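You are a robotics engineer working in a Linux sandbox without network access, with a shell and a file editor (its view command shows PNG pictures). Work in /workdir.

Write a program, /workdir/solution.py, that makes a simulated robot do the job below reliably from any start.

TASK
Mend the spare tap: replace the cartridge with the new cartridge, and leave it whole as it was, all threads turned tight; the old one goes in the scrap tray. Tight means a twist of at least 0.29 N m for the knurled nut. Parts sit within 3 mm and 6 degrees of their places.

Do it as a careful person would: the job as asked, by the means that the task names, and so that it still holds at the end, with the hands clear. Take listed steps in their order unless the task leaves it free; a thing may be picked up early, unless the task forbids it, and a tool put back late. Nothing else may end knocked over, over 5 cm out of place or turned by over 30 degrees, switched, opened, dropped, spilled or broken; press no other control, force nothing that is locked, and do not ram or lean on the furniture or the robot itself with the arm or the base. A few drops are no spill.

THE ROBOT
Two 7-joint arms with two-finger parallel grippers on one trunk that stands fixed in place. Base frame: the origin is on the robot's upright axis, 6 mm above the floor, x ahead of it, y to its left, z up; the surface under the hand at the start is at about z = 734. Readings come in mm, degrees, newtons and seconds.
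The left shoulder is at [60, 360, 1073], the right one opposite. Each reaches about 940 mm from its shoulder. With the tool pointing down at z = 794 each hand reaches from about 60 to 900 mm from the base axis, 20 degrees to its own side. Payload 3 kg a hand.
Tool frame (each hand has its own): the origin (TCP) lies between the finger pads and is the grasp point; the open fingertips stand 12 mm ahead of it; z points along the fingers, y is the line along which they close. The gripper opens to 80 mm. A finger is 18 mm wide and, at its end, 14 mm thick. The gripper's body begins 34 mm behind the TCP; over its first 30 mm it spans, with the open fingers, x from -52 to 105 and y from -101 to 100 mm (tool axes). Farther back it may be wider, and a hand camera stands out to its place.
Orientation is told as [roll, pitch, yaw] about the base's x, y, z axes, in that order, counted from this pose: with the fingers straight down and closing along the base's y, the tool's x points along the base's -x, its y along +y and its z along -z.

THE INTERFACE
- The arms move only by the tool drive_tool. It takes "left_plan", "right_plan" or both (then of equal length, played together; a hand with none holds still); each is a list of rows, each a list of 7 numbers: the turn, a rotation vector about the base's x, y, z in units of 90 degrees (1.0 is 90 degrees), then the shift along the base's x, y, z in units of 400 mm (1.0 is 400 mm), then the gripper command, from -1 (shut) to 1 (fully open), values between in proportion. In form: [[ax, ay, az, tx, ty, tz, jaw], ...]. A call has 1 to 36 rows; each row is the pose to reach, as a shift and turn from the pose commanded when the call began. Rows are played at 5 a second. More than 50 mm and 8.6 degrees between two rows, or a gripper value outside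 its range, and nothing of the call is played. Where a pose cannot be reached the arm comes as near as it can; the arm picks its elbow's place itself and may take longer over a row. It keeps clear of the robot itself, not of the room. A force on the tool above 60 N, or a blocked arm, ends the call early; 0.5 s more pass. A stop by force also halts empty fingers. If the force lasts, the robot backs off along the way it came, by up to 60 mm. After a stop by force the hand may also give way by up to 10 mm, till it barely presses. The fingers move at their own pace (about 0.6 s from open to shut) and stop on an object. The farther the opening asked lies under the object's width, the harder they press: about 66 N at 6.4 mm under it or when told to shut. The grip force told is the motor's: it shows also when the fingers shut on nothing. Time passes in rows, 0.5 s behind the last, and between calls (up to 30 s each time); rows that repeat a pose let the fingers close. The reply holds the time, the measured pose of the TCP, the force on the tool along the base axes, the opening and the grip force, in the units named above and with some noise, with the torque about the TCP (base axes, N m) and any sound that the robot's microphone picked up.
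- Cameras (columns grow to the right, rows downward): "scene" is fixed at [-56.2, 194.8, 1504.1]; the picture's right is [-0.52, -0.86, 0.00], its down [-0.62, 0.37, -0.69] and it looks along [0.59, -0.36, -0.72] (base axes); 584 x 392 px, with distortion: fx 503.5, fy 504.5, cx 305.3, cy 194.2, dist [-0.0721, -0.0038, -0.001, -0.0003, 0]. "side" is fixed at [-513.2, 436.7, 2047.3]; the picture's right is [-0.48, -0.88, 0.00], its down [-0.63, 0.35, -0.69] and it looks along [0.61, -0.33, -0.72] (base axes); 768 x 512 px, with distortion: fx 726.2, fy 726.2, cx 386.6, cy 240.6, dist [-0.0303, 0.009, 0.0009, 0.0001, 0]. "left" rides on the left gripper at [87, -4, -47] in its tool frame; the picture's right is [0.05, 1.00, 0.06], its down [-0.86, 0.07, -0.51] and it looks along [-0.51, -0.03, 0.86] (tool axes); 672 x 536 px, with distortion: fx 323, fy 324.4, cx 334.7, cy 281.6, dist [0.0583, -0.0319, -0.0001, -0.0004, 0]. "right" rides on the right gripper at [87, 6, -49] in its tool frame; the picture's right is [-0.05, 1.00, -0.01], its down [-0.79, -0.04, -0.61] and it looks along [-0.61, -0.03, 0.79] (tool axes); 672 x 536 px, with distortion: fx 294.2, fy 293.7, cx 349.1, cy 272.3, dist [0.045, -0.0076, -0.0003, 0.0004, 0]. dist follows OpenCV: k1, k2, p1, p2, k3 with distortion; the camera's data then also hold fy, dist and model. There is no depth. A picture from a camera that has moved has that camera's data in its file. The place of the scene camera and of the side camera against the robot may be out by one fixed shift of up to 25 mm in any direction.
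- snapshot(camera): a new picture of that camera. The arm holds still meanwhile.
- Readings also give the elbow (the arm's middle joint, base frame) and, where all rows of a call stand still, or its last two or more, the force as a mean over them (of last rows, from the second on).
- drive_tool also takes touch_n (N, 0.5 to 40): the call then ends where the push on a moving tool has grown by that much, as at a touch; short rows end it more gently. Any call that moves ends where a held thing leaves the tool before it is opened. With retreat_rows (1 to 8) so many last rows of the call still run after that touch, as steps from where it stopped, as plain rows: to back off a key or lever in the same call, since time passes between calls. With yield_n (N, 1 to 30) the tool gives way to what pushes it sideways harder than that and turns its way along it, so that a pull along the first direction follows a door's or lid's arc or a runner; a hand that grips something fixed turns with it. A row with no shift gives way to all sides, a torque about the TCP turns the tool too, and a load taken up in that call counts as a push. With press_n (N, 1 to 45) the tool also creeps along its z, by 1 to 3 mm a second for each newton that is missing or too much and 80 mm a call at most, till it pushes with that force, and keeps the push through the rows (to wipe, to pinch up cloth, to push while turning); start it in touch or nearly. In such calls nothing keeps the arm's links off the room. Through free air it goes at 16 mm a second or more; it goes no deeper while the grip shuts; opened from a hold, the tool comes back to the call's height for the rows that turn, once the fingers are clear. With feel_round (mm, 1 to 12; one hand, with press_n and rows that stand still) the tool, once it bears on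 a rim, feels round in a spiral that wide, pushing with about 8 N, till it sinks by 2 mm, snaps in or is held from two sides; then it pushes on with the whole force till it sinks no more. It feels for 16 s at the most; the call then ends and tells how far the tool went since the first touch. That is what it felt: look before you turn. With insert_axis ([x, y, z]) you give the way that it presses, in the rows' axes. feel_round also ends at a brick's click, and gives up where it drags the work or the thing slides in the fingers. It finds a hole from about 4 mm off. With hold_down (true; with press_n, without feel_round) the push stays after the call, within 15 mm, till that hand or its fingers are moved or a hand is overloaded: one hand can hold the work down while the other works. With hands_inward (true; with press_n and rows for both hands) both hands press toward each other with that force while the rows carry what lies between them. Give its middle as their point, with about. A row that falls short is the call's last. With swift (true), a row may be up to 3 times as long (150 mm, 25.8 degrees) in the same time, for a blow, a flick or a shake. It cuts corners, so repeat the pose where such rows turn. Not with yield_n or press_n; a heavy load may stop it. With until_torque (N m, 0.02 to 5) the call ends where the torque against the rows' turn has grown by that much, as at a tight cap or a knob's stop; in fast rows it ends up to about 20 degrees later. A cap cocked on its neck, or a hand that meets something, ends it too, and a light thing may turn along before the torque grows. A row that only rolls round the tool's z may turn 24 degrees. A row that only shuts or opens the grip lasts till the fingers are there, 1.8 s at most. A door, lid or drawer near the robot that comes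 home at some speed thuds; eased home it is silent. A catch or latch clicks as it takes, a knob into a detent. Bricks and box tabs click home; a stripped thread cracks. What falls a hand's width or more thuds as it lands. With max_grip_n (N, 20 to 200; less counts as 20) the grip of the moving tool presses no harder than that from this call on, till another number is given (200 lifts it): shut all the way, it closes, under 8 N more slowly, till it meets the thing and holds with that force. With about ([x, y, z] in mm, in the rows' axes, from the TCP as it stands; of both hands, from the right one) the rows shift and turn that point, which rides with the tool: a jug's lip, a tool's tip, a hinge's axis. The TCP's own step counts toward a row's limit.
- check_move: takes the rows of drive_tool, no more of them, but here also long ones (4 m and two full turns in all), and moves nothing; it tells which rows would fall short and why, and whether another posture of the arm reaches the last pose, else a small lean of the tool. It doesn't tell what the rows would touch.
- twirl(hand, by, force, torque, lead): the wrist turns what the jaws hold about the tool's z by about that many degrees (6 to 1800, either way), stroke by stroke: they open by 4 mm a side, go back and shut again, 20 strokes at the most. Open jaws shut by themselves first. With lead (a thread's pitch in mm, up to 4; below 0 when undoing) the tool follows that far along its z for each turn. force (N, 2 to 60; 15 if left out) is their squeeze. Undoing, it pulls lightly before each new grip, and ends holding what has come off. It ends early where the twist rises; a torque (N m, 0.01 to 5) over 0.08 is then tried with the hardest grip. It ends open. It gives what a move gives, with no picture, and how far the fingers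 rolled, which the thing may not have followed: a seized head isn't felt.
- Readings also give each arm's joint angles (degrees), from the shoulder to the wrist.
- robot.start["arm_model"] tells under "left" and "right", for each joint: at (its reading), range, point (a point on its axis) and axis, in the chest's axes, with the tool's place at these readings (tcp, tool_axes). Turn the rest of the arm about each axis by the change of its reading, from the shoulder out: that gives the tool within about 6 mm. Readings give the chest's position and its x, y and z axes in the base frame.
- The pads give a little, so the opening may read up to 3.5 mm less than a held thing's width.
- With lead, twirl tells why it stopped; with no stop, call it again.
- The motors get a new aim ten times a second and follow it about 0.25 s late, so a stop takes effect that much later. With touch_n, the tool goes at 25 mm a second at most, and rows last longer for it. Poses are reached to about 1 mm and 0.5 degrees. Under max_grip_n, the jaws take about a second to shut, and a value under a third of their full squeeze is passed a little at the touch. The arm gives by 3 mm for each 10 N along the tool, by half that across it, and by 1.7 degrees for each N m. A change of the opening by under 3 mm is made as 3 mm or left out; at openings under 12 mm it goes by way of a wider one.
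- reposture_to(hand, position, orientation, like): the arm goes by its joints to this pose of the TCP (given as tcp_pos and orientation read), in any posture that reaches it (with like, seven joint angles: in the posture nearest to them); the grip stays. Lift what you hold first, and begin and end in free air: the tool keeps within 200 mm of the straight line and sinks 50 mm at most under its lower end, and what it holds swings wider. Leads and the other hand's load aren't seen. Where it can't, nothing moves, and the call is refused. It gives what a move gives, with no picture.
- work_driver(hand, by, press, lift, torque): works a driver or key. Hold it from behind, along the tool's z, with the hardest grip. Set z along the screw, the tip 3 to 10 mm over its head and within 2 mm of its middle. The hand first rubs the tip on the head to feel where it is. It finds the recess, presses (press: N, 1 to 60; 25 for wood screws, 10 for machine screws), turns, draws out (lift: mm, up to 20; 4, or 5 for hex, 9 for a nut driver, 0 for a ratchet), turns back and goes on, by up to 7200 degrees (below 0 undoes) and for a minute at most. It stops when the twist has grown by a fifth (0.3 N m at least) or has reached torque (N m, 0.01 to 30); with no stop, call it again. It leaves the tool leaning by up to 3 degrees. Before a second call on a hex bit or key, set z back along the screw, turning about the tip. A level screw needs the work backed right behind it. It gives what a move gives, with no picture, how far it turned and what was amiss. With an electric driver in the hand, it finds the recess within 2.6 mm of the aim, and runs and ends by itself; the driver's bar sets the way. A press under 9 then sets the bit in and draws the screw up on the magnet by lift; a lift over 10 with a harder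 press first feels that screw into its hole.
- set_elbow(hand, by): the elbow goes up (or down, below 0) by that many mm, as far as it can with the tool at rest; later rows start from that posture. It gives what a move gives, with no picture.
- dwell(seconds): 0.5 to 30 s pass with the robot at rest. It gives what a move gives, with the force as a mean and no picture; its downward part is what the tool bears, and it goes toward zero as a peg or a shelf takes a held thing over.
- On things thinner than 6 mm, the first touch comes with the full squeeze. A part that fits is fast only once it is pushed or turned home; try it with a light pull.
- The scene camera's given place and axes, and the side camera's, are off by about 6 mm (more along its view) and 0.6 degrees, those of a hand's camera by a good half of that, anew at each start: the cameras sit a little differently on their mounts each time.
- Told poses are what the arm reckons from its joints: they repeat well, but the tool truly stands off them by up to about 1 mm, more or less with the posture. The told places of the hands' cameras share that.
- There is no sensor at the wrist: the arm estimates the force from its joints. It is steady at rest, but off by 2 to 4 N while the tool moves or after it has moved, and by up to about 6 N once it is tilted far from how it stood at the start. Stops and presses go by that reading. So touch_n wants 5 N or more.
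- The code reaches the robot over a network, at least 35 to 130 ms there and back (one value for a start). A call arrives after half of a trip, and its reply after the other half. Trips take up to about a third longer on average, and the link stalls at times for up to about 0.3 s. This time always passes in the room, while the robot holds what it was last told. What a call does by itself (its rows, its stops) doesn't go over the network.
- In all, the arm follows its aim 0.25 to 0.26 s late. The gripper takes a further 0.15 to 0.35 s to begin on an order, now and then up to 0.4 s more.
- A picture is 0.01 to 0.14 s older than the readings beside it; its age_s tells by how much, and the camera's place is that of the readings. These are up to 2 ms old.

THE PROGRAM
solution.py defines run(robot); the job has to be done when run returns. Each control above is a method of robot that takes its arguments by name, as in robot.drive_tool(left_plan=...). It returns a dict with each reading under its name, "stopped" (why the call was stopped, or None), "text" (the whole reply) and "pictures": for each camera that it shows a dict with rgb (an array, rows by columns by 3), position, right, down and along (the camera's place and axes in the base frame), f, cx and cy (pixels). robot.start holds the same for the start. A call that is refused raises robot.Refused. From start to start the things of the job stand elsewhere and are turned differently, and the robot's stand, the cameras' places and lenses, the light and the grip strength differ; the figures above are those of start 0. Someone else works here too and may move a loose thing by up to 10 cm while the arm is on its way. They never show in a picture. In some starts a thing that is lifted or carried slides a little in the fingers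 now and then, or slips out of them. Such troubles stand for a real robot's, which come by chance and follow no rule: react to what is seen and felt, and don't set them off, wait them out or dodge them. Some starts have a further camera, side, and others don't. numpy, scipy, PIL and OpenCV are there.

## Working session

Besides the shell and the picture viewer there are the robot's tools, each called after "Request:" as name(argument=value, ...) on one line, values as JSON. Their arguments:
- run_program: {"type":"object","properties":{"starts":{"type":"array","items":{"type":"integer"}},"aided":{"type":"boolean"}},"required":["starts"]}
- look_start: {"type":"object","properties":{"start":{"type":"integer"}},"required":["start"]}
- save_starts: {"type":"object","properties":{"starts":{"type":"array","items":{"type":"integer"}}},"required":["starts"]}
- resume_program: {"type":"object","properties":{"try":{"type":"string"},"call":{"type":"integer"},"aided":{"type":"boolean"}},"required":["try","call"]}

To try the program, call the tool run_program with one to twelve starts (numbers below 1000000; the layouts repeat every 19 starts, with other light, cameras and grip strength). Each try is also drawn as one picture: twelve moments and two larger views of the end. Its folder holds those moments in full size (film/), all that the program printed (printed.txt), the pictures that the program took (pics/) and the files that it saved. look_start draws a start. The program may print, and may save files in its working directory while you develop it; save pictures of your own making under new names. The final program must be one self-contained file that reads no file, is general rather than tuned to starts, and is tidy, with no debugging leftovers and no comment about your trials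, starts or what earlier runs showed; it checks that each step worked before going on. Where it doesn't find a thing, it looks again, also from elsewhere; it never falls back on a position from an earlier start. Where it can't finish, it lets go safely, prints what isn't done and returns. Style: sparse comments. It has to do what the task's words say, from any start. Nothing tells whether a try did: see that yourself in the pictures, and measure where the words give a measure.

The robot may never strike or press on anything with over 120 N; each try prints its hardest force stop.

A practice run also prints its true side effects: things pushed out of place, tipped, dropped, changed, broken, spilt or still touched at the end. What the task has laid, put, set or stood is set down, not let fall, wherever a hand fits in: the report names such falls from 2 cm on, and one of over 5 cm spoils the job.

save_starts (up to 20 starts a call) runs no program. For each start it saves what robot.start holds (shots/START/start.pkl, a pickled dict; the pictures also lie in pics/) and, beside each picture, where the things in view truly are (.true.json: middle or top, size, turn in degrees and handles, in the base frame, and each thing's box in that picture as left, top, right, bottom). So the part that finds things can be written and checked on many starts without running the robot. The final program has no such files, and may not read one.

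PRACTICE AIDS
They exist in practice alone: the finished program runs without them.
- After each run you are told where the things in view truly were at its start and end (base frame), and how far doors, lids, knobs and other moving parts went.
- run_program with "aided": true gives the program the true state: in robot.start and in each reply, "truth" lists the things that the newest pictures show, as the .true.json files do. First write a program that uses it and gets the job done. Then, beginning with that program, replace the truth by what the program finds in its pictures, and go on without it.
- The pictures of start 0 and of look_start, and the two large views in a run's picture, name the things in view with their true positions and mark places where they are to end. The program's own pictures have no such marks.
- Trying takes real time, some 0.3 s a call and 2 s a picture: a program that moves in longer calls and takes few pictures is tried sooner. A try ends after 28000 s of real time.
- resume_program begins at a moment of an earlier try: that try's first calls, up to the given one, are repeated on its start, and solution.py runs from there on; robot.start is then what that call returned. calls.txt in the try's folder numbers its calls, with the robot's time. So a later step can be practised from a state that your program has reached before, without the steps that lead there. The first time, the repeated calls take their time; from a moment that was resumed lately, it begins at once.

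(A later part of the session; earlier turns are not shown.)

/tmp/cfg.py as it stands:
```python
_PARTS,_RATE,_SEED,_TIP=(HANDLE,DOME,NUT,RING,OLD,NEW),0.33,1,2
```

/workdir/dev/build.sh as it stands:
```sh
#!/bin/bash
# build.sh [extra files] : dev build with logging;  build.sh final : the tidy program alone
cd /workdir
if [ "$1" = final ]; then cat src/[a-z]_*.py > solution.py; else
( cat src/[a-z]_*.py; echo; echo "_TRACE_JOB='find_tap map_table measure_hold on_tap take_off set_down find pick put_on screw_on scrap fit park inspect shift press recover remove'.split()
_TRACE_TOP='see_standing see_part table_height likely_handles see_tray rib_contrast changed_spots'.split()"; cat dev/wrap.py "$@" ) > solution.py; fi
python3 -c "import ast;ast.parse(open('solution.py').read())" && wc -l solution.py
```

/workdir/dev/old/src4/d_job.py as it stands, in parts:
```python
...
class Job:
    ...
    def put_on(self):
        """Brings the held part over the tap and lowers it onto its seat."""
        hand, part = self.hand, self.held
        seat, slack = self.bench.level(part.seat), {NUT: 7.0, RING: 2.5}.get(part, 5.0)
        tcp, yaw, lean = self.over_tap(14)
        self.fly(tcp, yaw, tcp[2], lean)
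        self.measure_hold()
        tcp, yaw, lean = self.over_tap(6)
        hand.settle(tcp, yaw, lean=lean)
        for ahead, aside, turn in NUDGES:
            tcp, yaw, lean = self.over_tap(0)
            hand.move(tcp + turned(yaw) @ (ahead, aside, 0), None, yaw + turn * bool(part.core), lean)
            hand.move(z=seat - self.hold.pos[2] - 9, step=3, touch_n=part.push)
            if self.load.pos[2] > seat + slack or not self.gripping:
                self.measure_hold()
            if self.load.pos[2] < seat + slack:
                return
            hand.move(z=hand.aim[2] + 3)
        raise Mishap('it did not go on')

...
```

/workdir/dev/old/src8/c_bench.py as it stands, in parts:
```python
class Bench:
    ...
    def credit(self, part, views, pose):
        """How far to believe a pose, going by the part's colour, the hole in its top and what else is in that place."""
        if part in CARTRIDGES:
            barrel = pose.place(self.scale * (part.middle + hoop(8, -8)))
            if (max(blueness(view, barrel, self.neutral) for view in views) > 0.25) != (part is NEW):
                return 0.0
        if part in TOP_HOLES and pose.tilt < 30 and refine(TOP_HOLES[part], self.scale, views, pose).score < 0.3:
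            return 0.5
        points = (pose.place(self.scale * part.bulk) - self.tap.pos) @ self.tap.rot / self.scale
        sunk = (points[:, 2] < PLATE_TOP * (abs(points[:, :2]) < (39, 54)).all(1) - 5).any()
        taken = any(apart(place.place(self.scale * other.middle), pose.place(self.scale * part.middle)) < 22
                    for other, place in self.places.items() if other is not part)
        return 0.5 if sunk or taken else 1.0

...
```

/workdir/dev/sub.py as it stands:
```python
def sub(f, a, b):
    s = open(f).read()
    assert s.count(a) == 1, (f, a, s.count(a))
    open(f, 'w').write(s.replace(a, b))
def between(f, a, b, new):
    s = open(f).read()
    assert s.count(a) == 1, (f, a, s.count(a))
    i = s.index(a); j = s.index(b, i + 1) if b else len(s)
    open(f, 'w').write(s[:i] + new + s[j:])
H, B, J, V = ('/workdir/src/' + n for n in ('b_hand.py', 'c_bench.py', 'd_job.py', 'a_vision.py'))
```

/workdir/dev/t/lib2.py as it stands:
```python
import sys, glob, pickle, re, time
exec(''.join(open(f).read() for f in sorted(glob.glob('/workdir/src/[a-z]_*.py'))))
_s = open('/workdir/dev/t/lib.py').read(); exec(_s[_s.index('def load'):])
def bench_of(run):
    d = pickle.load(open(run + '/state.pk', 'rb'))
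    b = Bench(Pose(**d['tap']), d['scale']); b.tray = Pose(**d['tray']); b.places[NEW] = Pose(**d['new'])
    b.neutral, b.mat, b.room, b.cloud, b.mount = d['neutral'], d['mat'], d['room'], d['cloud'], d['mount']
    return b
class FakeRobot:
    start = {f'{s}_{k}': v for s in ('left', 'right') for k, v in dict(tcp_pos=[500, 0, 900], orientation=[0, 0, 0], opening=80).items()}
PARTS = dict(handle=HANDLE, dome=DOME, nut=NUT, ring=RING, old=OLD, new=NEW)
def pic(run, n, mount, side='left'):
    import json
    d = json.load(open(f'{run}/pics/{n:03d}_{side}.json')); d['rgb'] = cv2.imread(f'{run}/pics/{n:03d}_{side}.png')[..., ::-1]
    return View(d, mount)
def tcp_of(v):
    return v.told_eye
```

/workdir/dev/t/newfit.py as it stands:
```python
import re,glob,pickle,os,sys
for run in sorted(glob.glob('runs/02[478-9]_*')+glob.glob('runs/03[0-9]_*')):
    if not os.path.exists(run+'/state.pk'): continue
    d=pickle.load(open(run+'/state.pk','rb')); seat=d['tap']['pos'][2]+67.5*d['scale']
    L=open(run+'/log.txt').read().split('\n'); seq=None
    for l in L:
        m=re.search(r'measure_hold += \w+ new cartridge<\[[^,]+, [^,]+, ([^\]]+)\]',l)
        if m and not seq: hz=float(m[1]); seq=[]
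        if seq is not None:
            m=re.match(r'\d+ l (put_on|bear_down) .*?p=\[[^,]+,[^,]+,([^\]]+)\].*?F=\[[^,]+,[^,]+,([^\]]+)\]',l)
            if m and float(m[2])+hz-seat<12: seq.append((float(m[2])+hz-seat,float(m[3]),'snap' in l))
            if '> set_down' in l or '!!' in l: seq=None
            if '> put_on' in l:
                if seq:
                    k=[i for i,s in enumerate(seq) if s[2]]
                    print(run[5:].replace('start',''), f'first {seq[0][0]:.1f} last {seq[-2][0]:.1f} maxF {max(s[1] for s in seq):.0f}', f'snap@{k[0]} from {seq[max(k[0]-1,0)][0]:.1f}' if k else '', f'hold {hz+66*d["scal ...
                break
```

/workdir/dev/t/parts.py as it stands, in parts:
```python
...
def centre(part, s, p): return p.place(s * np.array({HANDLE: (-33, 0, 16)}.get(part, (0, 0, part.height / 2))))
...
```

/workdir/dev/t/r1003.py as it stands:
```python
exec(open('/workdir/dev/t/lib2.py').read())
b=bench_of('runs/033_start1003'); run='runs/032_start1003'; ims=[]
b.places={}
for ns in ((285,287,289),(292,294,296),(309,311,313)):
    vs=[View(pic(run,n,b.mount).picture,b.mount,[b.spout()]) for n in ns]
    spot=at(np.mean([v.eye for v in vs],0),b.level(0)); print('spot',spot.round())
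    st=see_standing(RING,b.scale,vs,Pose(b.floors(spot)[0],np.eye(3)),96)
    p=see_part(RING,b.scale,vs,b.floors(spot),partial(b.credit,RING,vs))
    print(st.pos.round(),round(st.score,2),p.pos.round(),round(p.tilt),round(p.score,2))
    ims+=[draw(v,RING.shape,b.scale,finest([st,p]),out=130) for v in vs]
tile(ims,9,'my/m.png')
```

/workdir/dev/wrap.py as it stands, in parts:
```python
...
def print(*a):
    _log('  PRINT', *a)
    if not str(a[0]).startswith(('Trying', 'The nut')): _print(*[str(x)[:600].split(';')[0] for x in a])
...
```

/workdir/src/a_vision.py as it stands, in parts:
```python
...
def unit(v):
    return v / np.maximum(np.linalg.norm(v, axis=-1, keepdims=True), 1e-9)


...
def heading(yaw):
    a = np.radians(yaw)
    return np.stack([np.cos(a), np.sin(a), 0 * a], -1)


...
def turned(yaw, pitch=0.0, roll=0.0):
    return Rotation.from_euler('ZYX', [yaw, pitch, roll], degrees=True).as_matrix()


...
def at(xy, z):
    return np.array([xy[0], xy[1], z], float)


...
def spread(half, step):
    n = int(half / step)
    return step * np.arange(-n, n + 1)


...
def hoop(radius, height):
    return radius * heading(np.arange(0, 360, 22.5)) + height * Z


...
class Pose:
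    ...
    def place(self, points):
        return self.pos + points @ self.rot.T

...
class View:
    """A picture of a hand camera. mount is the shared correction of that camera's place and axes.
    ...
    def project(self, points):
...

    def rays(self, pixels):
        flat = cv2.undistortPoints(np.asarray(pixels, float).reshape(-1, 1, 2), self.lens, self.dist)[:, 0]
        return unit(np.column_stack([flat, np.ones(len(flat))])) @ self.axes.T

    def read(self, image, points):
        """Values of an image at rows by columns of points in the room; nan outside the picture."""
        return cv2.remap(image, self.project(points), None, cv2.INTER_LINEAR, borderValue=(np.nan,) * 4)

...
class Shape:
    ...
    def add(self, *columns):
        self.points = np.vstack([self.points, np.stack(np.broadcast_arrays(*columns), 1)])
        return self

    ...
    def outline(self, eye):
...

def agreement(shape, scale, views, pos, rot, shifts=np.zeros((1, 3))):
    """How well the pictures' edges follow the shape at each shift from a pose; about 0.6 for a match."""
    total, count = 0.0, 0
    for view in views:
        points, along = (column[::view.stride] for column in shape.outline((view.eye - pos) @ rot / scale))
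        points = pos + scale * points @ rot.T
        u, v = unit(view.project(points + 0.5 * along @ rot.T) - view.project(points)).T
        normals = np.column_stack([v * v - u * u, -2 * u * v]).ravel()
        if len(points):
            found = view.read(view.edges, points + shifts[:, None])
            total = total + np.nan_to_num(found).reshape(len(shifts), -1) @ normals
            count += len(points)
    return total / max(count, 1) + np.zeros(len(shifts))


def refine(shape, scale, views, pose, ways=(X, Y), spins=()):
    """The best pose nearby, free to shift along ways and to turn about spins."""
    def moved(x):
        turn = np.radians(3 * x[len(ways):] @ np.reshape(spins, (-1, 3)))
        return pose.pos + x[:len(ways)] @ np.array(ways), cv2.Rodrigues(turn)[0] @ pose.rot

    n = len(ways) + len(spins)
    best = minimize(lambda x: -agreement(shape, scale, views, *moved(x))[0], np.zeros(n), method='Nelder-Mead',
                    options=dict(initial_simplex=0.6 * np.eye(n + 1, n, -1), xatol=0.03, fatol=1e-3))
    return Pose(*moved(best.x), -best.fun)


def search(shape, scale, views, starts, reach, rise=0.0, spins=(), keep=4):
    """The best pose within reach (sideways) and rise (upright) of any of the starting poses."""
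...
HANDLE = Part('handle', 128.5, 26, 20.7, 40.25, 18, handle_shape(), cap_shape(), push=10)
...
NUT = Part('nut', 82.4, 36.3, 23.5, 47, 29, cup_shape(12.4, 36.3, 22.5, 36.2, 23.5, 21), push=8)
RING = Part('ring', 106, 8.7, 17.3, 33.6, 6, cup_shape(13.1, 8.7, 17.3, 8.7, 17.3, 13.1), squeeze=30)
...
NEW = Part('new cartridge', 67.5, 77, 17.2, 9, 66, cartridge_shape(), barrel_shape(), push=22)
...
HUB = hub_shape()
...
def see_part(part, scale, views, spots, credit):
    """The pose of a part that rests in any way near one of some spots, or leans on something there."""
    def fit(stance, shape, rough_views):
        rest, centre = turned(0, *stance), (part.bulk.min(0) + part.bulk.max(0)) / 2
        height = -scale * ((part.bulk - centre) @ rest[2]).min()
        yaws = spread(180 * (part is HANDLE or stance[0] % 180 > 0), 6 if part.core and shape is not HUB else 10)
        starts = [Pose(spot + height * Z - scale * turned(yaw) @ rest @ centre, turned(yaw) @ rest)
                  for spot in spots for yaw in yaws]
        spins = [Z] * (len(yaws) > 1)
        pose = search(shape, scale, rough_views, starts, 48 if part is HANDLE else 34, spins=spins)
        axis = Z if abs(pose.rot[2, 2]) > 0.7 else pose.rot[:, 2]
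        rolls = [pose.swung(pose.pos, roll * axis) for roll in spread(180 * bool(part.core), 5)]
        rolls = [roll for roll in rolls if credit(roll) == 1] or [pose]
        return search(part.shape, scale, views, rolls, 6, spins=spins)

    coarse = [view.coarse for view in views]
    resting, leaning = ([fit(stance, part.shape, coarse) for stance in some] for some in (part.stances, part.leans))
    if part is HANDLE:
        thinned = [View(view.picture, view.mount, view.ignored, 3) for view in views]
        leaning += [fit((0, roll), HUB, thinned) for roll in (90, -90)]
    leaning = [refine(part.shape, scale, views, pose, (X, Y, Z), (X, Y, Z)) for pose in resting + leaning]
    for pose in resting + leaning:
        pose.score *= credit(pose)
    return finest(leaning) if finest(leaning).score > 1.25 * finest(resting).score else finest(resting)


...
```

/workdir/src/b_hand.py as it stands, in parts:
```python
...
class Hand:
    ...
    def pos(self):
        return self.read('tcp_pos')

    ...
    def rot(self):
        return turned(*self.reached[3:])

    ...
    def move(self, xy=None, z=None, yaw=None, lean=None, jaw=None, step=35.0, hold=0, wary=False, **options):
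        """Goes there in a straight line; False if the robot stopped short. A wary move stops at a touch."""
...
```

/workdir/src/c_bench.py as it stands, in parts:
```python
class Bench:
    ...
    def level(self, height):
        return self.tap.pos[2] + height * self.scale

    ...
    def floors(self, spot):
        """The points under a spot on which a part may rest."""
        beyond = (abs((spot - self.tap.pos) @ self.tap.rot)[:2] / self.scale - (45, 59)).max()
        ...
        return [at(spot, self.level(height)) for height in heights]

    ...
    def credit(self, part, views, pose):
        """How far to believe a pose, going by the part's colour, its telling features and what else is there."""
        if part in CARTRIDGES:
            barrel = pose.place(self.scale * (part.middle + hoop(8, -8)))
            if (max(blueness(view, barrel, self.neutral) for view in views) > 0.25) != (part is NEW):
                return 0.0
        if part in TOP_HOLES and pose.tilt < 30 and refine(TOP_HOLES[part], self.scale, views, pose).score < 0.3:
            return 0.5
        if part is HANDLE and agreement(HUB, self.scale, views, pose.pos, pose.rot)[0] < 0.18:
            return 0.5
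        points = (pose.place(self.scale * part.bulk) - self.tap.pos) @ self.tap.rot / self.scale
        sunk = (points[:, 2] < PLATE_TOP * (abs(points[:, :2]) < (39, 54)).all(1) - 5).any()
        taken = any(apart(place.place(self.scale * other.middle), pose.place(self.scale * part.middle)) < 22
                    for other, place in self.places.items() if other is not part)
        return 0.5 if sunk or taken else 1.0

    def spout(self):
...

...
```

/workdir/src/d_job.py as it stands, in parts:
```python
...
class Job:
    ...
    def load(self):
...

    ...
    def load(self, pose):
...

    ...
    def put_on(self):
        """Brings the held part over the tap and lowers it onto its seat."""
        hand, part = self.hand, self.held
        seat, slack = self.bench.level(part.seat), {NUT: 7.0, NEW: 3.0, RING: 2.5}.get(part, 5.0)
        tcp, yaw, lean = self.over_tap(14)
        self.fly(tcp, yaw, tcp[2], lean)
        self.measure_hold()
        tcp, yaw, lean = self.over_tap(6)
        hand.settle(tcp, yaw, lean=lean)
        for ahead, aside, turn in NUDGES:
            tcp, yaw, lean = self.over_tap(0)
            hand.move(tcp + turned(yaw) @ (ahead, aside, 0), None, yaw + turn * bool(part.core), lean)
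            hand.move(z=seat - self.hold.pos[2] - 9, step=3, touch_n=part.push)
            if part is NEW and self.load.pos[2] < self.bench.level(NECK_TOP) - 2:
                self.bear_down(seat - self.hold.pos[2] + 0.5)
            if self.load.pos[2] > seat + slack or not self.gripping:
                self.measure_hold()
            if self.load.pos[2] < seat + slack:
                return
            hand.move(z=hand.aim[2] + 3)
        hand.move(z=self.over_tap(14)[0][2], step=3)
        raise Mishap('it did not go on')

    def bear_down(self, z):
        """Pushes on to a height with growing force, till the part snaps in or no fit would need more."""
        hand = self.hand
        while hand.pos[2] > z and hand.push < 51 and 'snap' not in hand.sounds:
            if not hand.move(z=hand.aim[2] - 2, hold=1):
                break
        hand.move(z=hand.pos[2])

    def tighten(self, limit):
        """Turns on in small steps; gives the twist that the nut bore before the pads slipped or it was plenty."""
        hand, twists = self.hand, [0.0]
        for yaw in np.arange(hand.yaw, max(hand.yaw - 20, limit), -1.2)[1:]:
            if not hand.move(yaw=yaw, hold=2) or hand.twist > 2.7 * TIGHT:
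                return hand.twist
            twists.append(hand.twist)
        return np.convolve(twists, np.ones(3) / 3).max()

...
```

View /workdir/my/m.png

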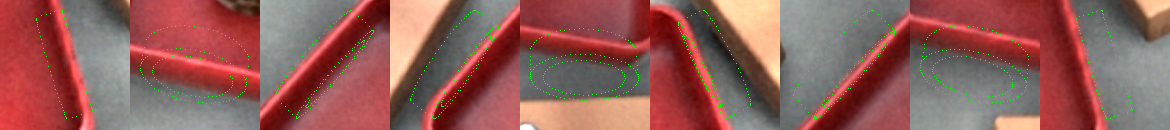

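```bash
cd /workdir && cat > dev/t/tint.py <<'EOF'
exec(open('/workdir/dev/t/lib2.py').read())
import os
T={'ring':(hoop(15.2,4.3),(-1,-.67,.33)),'nut':(hoop(17,33),(0,0,-1))}
out={'ring':[],'nut':[]}
for run in sorted(glob.glob('runs/02[3-9]_*')+glob.glob('runs/03[0-9]_*')):
    if not os.path.exists(run+'/state.pk'): continue
    b=bench_of(run); looks=[]
    for l in open(run+'/log.txt'):
        m=re.match(r'(\d+) look (\w+)',l)
        if m: looks.append(f'{run}/{int(m[1]):03d}_{m[2]}.pkl')
        m=re.match(r'  > (inspect|find)  (ring|nut).*= <(\[[^\]]*\]) y(\S+)( t\d+)? s([\d.]+)>',l)
        if m and float(m[6])>0.22 and (m[1]=='inspect' or 'sightings' in looks[-1]):
            tilt=float(m[5][2:]) if m[5] else 0
            p=Pose(np.array(eval(m[3])),turned(float(m[4]),tilt)); pts,w=T[m[2]]
            vs=[load(f,b.mount) for f in looks[-3 if m[1]=='inspect' else -1:]]
            vals=[np.nan_to_num((v.read(v.tone,p.place(b.scale*pts)[None])-b.neutral)@w).mean() for v in vs]
            t=vs[-1].d['truth'].get(m[2]); err=np.linalg.norm(p.place(PARTS[m[2]].middle)-t['centre']) if t else -1
            out[m[2]].append((round(max(vals),2),round(float(np.median(vals)),2),float(m[6]),int(tilt),int(err),run[5:8]+'_'+run.split('start')[1]))
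for k,o in out.items():
    o.sort()
    tr=[x for x in o if x[4]<12 or x[2]>0.4]; fa=[x for x in o if x not in tr]
    print(k,'true',len(tr),*[' '.join(map(str,x))+';' for x in tr[:8]], 'median', tr[len(tr)//2][0], 'minmed', min(x[1] for x in tr)); print(k,'false',*[' '.join(map(str,x))+';' for x in fa])
EOF
python3 dev/t/tint.py; cat >> dev/t/r1003.py <<'EOF'
print([np.nan_to_num((v.read(v.tone,p.place(b.scale*hoop(15.2,4.3))[None])-b.neutral)@(-1,-.67,.33)).mean() for v in vs])
EOF
python3 dev/t/r1003.py | tail -1
```

```text
ring true 126 0.58 0.58 0.58 0 1 027_45; 0.61 0.61 0.57 0 0 028_57; 0.61 0.61 0.59 0 1 030_72; 0.64 0.64 0.58 0 1 033_1005; 0.66 0.66 0.58 0 1 024_43; 0.66 0.66 0.61 0 0 027_46; 0.66 0.66 0.61 0 2 027_51; 0.66 0.66 0.62 0 0 033_1003; median 0.92 minmed 0.58
ring false
nut true 97 0.63 0.63 0.64 0 1 028_53; 0.69 0.69 0.65 0 0 030_73; 0.71 0.71 0.57 0 2 028_63; 0.73 0.73 0.63 0 0 024_40; 0.74 0.74 0.69 0 1 029_64; 0.76 0.76 0.64 0 0 028_57; 0.76 0.76 0.67 0 1 024_35; 0.8 0.8 0.67 0 1 023_23; median 1.05 minmed 0.63
nut false -0.05 -0.05 0.23 3 313 031_75; -0.0 -0.0 0.23 87 185 027_46; 0.75 0.71 0.24 69 849 031_66; 0.77 0.55 0.26 69 850 031_66; 0.78 0.53 0.27 69 849 031_66; 0.78 0.57 0.26 69 230 031_66; 0.8 0.63 0.26 69 850 031_66; 0.82 0.56 0.27 69 230 031_66; 0.85 0.56 0.26 70 854 031_66; 0.87 0.57 0.27 69 849 031_66; 0.92 0.85 0.39 180 120 023_23; 0.94 0.86 0.39 180 120 023_23; 0.96 0.95 0.37 90 141 031_82;
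[np.float64(0.5580576276112698), np.float64(0.5411701459286269), np.float64(0.559440871445986)]
```

```bash
cd /workdir && cat > dev/t/cache.py <<'EOF'
exec(open('/workdir/dev/t/near.py').read().split("if __name__")[0])
exec(open('/workdir/dev/t/parts.py').read().split("if 'parts'")[0].split('\n',2)[2])
import os
todo=[]; seen=set()
for run in sorted(glob.glob('runs/02[3-9]_*')+glob.glob('runs/03[0-9]_*')):
    if not os.path.exists(run+'/state.pk'): continue
    looks=[]
    for l in open(run+'/log.txt'):
        m=re.match(r'(\d+) look inspect',l)
        if m: looks.append(f'{run}/{int(m[1]):03d}_inspect.pkl')
        m=re.match(r'  > inspect  (\w+)[^\[]*(\[[^\]]*\]) = <(\[[^\]]*\]) y(\S+)( t\d+)? s([\d.]+)>',l)
        if m and 0.21<float(m[6])<0.42:
            key=(run,m[1],tuple(np.round(np.array(eval(m[3]))[:2]/30)))
            if key not in seen: seen.add(key); todo.append((run,m[1],np.array(eval(m[2])),looks[-3:]))
print(len(todo),flush=True); out=[]
for run,k,spot,fs in todo[int(sys.argv[1])::2]:
    b=bench_of(run); b.places={}
    vs=[View(load(f,b.mount).picture,b.mount,[b.spout()]) for f in fs]; t=vs[-1].picture['truth'].get(k)
    p=see_part(PARTS[k],b.scale,vs,b.floors(spot),partial(b.credit,PARTS[k],vs))
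    out.append(dict(run=run,k=k,fs=fs,pos=p.pos,rot=p.rot,score=p.score,err=np.linalg.norm(centre(PARTS[k],b.scale,p)-t['centre']) if t else -1))
    pickle.dump(out,open(f'/workdir/my/cache{sys.argv[1]}.pk','wb'))
EOF
export OMP_NUM_THREADS=1 OPENBLAS_NUM_THREADS=1; python3 dev/t/cache.py 0 & python3 dev/t/cache.py 1; wait
```

```text
97
97
Still running in the background as job /tmp/bash_jobs.1000/1695c4e39a9e (pid 11467).
```

```bash
cd /workdir && sed -i "s/\\\\\[\[^,\]+, \[^,\]+, (/\\\\[[^,]+, ?[^,]+, ?(/; s/measure_hold += \\\\w+ new/measure_hold += \\\\w* new/" dev/t/newfit.py && python3 dev/t/newfit.py
```

```text
  File "/workdir/dev/t/newfit.py", line 16, in <module>
    print(run[5:].replace('start',''), f'first {seq[0][0]:.1f} last {seq[-2][0]:.1f} maxF {max(s[1] for s in seq):.0f}', f'snap@{k[0]} from {seq[max(k[0]-1,0)][0]:.1f}' if k else '', f'hold {hz+66*d["scale"]:.1f}', end=' | ')
                                                                     ~~~^^^^
IndexError: list index out of range
```

```bash
cd /workdir && cat > dev/t/newfit.py <<'EOF'
import re,glob,pickle,os,sys
for run in sorted(glob.glob('runs/02[0-9]_*')+glob.glob('runs/03[0-9]_*')):
    if not os.path.exists(run+'/state.pk'): continue
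    d=pickle.load(open(run+'/state.pk','rb')); s=d['scale']; home=d['tap']['pos'][2]+(67.5+66)*s
    L=open(run+'/log.txt').read().split('\n'); seq=None
    for l in L:
        m=re.search(r'measure_hold .*new cartridge<\[[^,]+, ?[^,]+, ?([^\]]+)\]',l)
        if m and not seq: hz=float(m[1]); seq=[]
        if seq is not None:
            m=re.match(r'\d+ l (put_on|bear_down) .*?p=\[[^,]+,[^,]+,([^\]]+)\].*?F=\[[^,]+,[^,]+,([^\]]+)\]',l)
            if m and float(m[2])-home<12: seq.append((float(m[2])-home,float(m[3]),'heard' in l))
            if '> set_down' in l or '!!' in l: seq=None
            if '> put_on' in l:
                if seq:
                    top=max(seq,key=lambda s:s[1])
                    print(run[5:].replace('start',''), f'{seq[0][0]:.1f}>{top[0]:.1f}@{top[1]:.0f}N', 'snd'*any(s[2] for s in seq), f'h{hz+66*s:.1f}', end=' | ')
                break
EOF
python3 dev/t/newfit.py
```

```text
020_15 0.8>0.8@1N  h0.8 | 020_16 0.3>0.3@18N  h-1.9 | 020_17 0.5>0.5@2N  h1.3 | 020_18 -0.5>-0.5@1N  h-0.3 | 020_19 0.1>0.1@3N  h1.4 | 020_20 0.0>0.0@17N  h1.4 | 020_21 0.1>0.1@3N  h1.9 | 020_22 -0.4>-0.4@-1N  h0.1 | 020_24 1.1>1.1@3N  h1.1 | 020_25 0.3>0.3@2N  h0.7 | 020_26 0.1>0.1@2N  h-0.8 | 023_23 -0.1>-0.1@2N  h0.3 | 023_26 0.1>0.1@4N  h-0.9 | 023_32 1.0>1.0@2N  h-1.4 | 024_33 -0.0>-0.0@21N  h-0.0 | 024_34 -0.0>-0.0@0N  h-0.4 | 024_35 0.3>0.3@2N  h-0.3 | 024_36 -0.0>-0.0@19N  h0.3 | 024_37 -0.7>-0.7@2N  h1.7 | 024_38 0.5>0.5@1N  h1.4 | 024_39 -0.6>-0.6@1N  h2.1 | 024_40 -0.2>-0.2@1N  h2.3 | 024_41 -0.1>-0.1@16N  h-0.2 | 024_43 0.2>0.2@2N  h0.8 | 024_44 -0.5>-0.5@4N  h0.3 | 027_42 11.5>-0.5@26N  h-0.5 | 027_45 0.6>0.3@55N  h1.8 | 027_46 -0.1>-0.1@19N  h-0.3 | 027_47 -0.9>-0.9@19N  h0.4 | 027_48 0.9>0.9@0N  h-1.3 | 027_49 0.6>-0.3@45N  h0.7 | 027_50 1.1>1.1@4N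  h-0.7 | 027_51 -0.3>-0.3@2N  h-0.6 | 028_52 -0.0>-0.2@53N  h2.4 | 028_53 -0.4>-0.4@19N  h-0.8 | 028_54 11.0>0.0@4N  h0.2 | 028_55 11.0>-0.1@52N  h1.0 | 028_56 0.1>0.1@3N  h-0.4 | 028_57 -0.1>-0.1@18N  h-0.8 | 028_58 1.2>1.2@17N  h-1.5 | 028_59 0.6>0.6@20N  h-0.7 | 028_60 11.1>0.4@40N  h0.1 | 028_61 -0.4>-0.4@2N  h0.4 | 028_62 10.6>0.8@15N  h-0.6 | 028_63 -0.8>-0.8@18N  h-1.0 | 029_64 -0.0>-0.0@54N  h1.5 | 029_65 0.2>0.2@17N  h-1.2 | 029_66 0.0>0.0@17N  h-0.6 | 029_67 0.4>0.4@17N  h-1.0 | 029_69 -0.7>-0.7@18N  h0.1 | 029_71 -0.9>-0.9@0N  h0.5 | 030_66 -0.0>-0.0@18N  h-0.9 | 030_68 -0.0>-0.0@-1N  h-0.7 | 030_72 0.9>0.9@2N  h-0.6 | 030_73 -0.1>-1.4@44N  h1.7 | 030_76 -0.6>-0.6@-0N  h0.8 | 030_77 0.4>-0.3@52N  h1.4 | 031_66 0.5>0.5@18N  h-1.3 | 031_74 0.7>0.6@51N  h1.3 | 031_75 0.2>0.2@2N  h-1.0 | 031_78 -0.8>-0.9@54N  h2.7 | 031_79 0.6>0.7@51N  h0.5 | 031_80 -0.0>-0.0@16N  h-0.8 | 031_81 11.5>5.5@11N  h-0.7 | 031_82 -1.1>-1.1@18N  h0.1 | 033_1003 -0.1>-0.1@19N  h-0.3 | 033_1005 0.7>-0.0@49N  h2.6 | 
```

```bash
cd /workdir && sed "s/top=max.*/top=0/; s/print(run.*/seq[0][0]>5 and print(run[5:], *[f'{a:.1f}:{b:.0f}' for a,b,c in seq])/" dev/t/newfit.py > /tmp/nf.py; python3 /tmp/nf.py
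```

```text
027_start42 11.5:24 8.9:24 7.0:24 5.4:23 3.3:23 1.4:23 -0.5:26 -0.5:0
028_start54 11.0:2 9.6:3 7.5:3 5.4:4 3.5:3 1.2:3 0.0:4 0.0:2
028_start55 11.0:4 9.8:4 7.4:5 4.8:4 2.8:3 1.5:4 -0.0:6 -0.0:10 -0.0:14 -0.0:18 -0.0:21 -0.0:25 -0.0:29 -0.0:33 -0.1:37 -0.1:40 -0.1:44 -0.1:48 -0.1:52 -0.0:-2
028_start60 11.1:7 9.3:6 7.6:7 5.3:5 2.5:7 0.9:6 0.9:10 0.9:14 0.9:18 0.8:21 0.8:25 0.8:29 0.8:33 0.7:37 0.4:40 0.4:1
028_start62 10.6:12 8.9:12 6.2:12 4.4:12 2.4:12 0.8:15 0.8:4
031_start81 11.5:9 9.1:9 7.0:11 5.5:11 2.7:10 1.1:10 1.1:2
```

```bash
cd /workdir && cat > /tmp/e.py <<'EOF'
exec(open('/workdir/dev/sub.py').read())
between(J,"    def bear_down(","    def tighten(",'''    def bear_down(self, z):
        """Pushes on to a height with growing force, till the part snaps in, bottoms out or no fit would need more."""
        hand, drag = self.hand, 18
        while hand.pos[2] > z and hand.push < 49 and 'snap' not in hand.sounds:
            height = hand.pos[2]
            if not hand.move(z=hand.aim[2] - 2, hold=1):
                break
            if hand.pos[2] < height - 1:
                drag = max(drag, hand.push)
            if self.held and hand.pos[2] < z + 7.5 and hand.push > drag + 7:
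                break
        hand.move(z=hand.pos[2])

''')
sub(J,"self.bear_down(seat - self.hold.pos[2] + 0.5)","self.bear_down(seat - self.hold.pos[2] - 3)")
sub(J,"{NUT: 7.0, NEW: 3.0, RING: 2.5}.get(part, 5.0)","{NUT: 7.0, RING: 2.5}.get(part, 5.0)")
EOF
python3 /tmp/e.py; grep -h -B1 "heard.*snap" runs/02[4-9]_*/log.txt runs/03*/log.txt | grep bear_down | grep -v heard | sed 's/.*F=\[[^,]*,[^,]*,\([^]]*\)\].*/\1/' | sort -n | tail -12 | tr '\n' ' '
```

```text
37.1 37.7 37.7 38.0 38.2 38.3 38.4 39.0 40.4 41.9 42.7 43.4 
```

```bash
cd /workdir && sed -i 's/hand.push < 49 and/hand.push < 51 and/' src/d_job.py; cat > dev/t/weak.py <<'EOF'
exec(open('/workdir/dev/t/lib2.py').read())
def ag(shape, scale, views, pos, rot, but):
    total, count = 0.0, 0
    for view in views:
        points, along = shape.outline((view.eye - pos) @ rot / scale)
        keep = abs(along @ rot.T @ but) < 0.85
        points, along = points[keep], along[keep]
        points = pos + scale * points @ rot.T
        u, v = unit(view.project(points + 0.5 * along @ rot.T) - view.project(points)).T
        normals = np.column_stack([v * v - u * u, -2 * u * v]).ravel()
        if len(points):
            total += np.nan_to_num(view.read(view.edges, points[None])).ravel() @ normals; count += len(points)
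    return total / max(count, 1)
def ag2(shape, scale, views, pos, rot, but):
    total, count = 0.0, 0
    for view in views:
        points, along = shape.outline((view.eye - pos) @ rot / scale)
        points = pos + scale * points @ rot.T
        t = unit(view.project(points + 0.5 * along @ rot.T) - view.project(points))
        d = unit(view.project(points + 0.5 * but) - view.project(points))
        keep = abs((t*d).sum(1)) < 0.9
        points=points[keep]; u,v=t[keep].T
        normals = np.column_stack([v * v - u * u, -2 * u * v]).ravel()
        if len(points):
            total += np.nan_to_num(view.read(view.edges, points[None])).ravel() @ normals; count += len(points)
    return total / max(count, 1)
rows=[]
for c in pickle.load(open('my/cache0.pk','rb'))+pickle.load(open('my/cache1.pk','rb')):
    if c['score']<0.21: continue
    b=bench_of(c['run']); vs=[View(load(f,b.mount).picture,b.mount,[b.spout()]) for f in c['fs']]
    w=[min(f(PARTS[c['k']].shape,b.scale,vs,c['pos'],c['rot'],heading(y)) for y in range(0,180,20)) for f in (ag,ag2)]
    rows.append((c['k'],c['err']<12,round(w[1],2),round(w[0],2),round(c['score'],2),int(Pose(c['pos'],c['rot']).tilt),c['run'][6:8]+'_'+c['run'].split('start')[1]))
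rows.sort(); last=None
for r in rows:
    if r[:2]!=last: print('\n',*r[:2],end=': '); last=r[:2]
    print(*r[2:],end='; ')
b=bench_of('runs/033_start1003'); run='runs/032_start1003'; b.places={}
for ns in ((285,287,289),(292,294,296),(309,311,313)):
    vs=[View(pic(run,n,b.mount).picture,b.mount,[b.spout()]) for n in ns]
    spot=at(np.mean([v.eye for v in vs],0),b.level(0))
    p=see_part(RING,b.scale,vs,b.floors(spot),partial(b.credit,RING,vs))
    print('\n',round(p.score,2),[round(min(f(RING.shape,b.scale,vs,p.pos,p.rot,heading(y)) for y in range(0,180,20)),2) for f in (ag2,ag)],end='')
EOF
cat /tmp/bash_jobs.1000/1695c4e39a9e/rc; python3 dev/t/weak.py | sed 's/np.float..//g'
```

```text
 dome False: 0.1 0.17 0.22 89 23_26; 0.32 0.32 0.34 180 30_66; 0.34 0.35 0.37 180 30_76; 
 dome True: 0.2 0.2 0.26 89 23_26; 0.29 0.27 0.31 0 24_37; 0.29 0.3 0.32 180 29_64; 0.31 0.31 0.36 89 29_64; 0.31 0.32 0.33 89 30_76; 0.32 0.31 0.36 89 27_51; 0.32 0.32 0.34 89 31_66; 0.32 0.33 0.38 89 29_66; 0.34 0.34 0.4 89 27_51; 0.35 0.35 0.37 0 23_23; 0.35 0.35 0.38 0 29_69; 0.35 0.35 0.41 89 27_51; 0.38 0.38 0.41 89 30_66; 
 handle False: -0.1 0.11 0.26 89 30_66; -0.09 0.1 0.22 92 23_23; -0.08 0.1 0.22 92 23_23; -0.06 0.12 0.25 90 30_66; -0.06 0.26 0.28 90 30_66; -0.04 0.26 0.28 94 30_66; -0.03 0.23 0.25 90 30_66; -0.03 0.29 0.29 97 30_66; -0.0 0.11 0.25 91 23_28; 0.0 0.12 0.24 93 30_66; 0.06 0.15 0.32 90 30_66; 0.06 0.17 0.23 89 30_66; 0.07 0.19 0.25 90 30_66; 0.09 0.17 0.25 90 23_23; 0.1 0.19 0.24 91 30_66; 0.11 0.17 0.23 90 30_66; 0.13 0.15 0.22 90 28_57; 0.14 0.22 0.29 86 30_66; 
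 handle True: 0.21 0.22 0.3 90 29_70; 0.21 0.24 0.3 89 28_57; 0.23 0.25 0.3 88 30_66; 0.25 0.26 0.36 90 27_45; 0.26 0.25 0.3 90 28_62; 0.32 0.34 0.35 176 28_62; 0.34 0.33 0.39 176 27_45; 0.35 0.36 0.37 176 27_50; 0.38 0.39 0.4 0 29_65; 
 new True: 0.36 0.37 0.51 78 23_27; 0.4 0.39 0.48 89 23_23; 
 nut False: 0.13 0.25 0.27 69 31_66; 0.37 0.36 0.39 180 23_23; 
 old True: 0.17 0.16 0.28 81 27_51; 0.17 0.16 0.28 89 27_49; 0.18 0.18 0.29 80 23_31; 0.19 0.19 0.22 89 27_50; 0.19 0.2 0.29 82 23_29; 0.19 0.2 0.32 81 27_45; 0.2 0.2 0.28 89 29_67; 0.2 0.2 0.29 89 29_65; 0.22 0.22 0.28 89 30_68; 0.27 0.29 0.3 3 23_27; 0.32 0.34 0.35 0 29_67; 
 ring True: 0.28 0.29 0.32 0 27_47; 0.3 0.29 0.31 89 29_67; 0.4 0.4 0.41 89 29_67; 
 0.3 [(-0.06), (0.25)]
 0.26 [(-0.04), (0.21)]
 0.25 [(-0.05), (0.18)]cat: /tmp/bash_jobs.1000/1695c4e39a9e/rc: No such file or directory
```

```bash
cd /workdir && cat > /tmp/e.py <<'EOF'
exec(open('/workdir/dev/sub.py').read())
sub(V,"shifts=np.zeros((1, 3))):","shifts=np.zeros((1, 3)), not_along=None):")
sub(V,"""        u, v = unit(view.project(points + 0.5 * along @ rot.T) - view.project(points)).T
""","""        slopes = view.slopes(points, along @ rot.T)
        if not_along is not None:
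            across = abs((slopes * view.slopes(points, not_along)).sum(1)) < 0.9
            points, slopes = points[across], slopes[across]
        u, v = slopes.T
""")
sub(V,"""    def rays(self, pixels):""","""    def slopes(self, points, ways):
        return unit(self.project(points + 0.5 * ways) - self.project(points))

    def rays(self, pixels):""")
sub(V,"""def refine(shape,""",'''def curved_agreement(shape, scale, views, pose):
    """The agreement that a straight edge, as of the tray or the plate, can't account for."""
    return min(agreement(shape, scale, views, pose.pos, pose.rot, not_along=heading(way))[0] for way in spread(90, 20))


def refine(shape,''')
sub(V,"""        pose.score *= credit(pose)
""","""        pose.score = credit(pose) * np.clip(1.65 * curved_agreement(part.shape, scale, views, pose), 0, pose.score)
""")
sub(B,"""        if part is HANDLE and agreement(HUB, self.scale, views, pose.pos, pose.rot)[0] < 0.18:
            return 0.5
""","")
sub(B,"its telling features and","the hole in its top and")
EOF
python3 /tmp/e.py; awk 'length>120{print FILENAME": "FNR": "length}' src/*.py; python3 dev/t/r1003.py | head -6; cat /tmp/bash_jobs.1000/1695c4e39a9e/rc;  python3 dev/t/weak.py | sed 's/np.float..//g' | grep -v "^ handle False\|dome True" | cut -c1-700
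```

```text
spot [548. -37. 732.]
[497. -90. 732.] 0.17 [583. -29. 732.] 0 0.13
spot [516. -51. 732.]
[589. -28. 732.] 0.16 [523. -72. 732.] 0 0.15
spot [549. -38. 732.]
[496. -96. 732.] 0.17 [588.  -8. 758.] 19 0.21

 dome False: 0.1 0.17 0.22 89 23_26; 0.32 0.32 0.34 180 30_66; 0.34 0.35 0.37 180 30_76; 
 handle True: 0.21 0.22 0.3 90 29_70; 0.21 0.24 0.3 89 28_57; 0.23 0.25 0.3 88 30_66; 0.24 0.27 0.29 88 30_66; 0.25 0.26 0.36 90 27_45; 0.26 0.25 0.3 90 28_62; 0.32 0.34 0.35 176 28_62; 0.34 0.33 0.39 176 27_45; 0.35 0.36 0.37 176 27_50; 0.38 0.39 0.4 0 29_65; 
 new True: 0.36 0.37 0.51 78 23_27; 0.4 0.39 0.48 89 23_23; 
 nut False: 0.13 0.25 0.27 69 31_66; 0.21 0.2 0.23 3 31_75; 0.37 0.36 0.39 180 23_23; 
 old True: 0.17 0.16 0.28 81 27_51; 0.17 0.16 0.28 89 27_49; 0.18 0.18 0.29 80 23_31; 0.19 0.19 0.22 89 27_50; 0.19 0.2 0.29 82 23_29; 0.19 0.2 0.32 81 27_45; 0.2 0.2 0.28 89 29_67; 0.2 0.2 0.29 89 29_65; 0.22 0.22 0.28 89 30_68; 0.26 0.28 0.29 0 31_74; 0.27 0.29 0.3 3 23_27; 0.32 0.34 0.35 0 29_67; 
 ring True: 0.28 0.29 0.32 0 27_47; 0.3 0.29 0.31 89 29_67; 0.4 0.4 0.41 89 29_67; 
 0.13 [(0.11), (0.11)]
 0.15 [(0.13), (0.14)]
 0.21 [(0.17), (0.17)]cat: /tmp/bash_jobs.1000/1695c4e39a9e/rc: No such file or directory
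```

```bash
cd /workdir && kill -- -$(cat /tmp/bash_jobs.1000/1695c4e39a9e/pid) 2>/dev/null; cp -r src dev/old/src10
echo "_PARTS,_RATE,_SEED,_TIP=(HANDLE,DOME,NUT,RING,OLD,NEW),0.3,2,2" > /tmp/cfg.py; dev/build.sh /tmp/cfg.py dev/drops.py
```

```text
1707 solution.py
```

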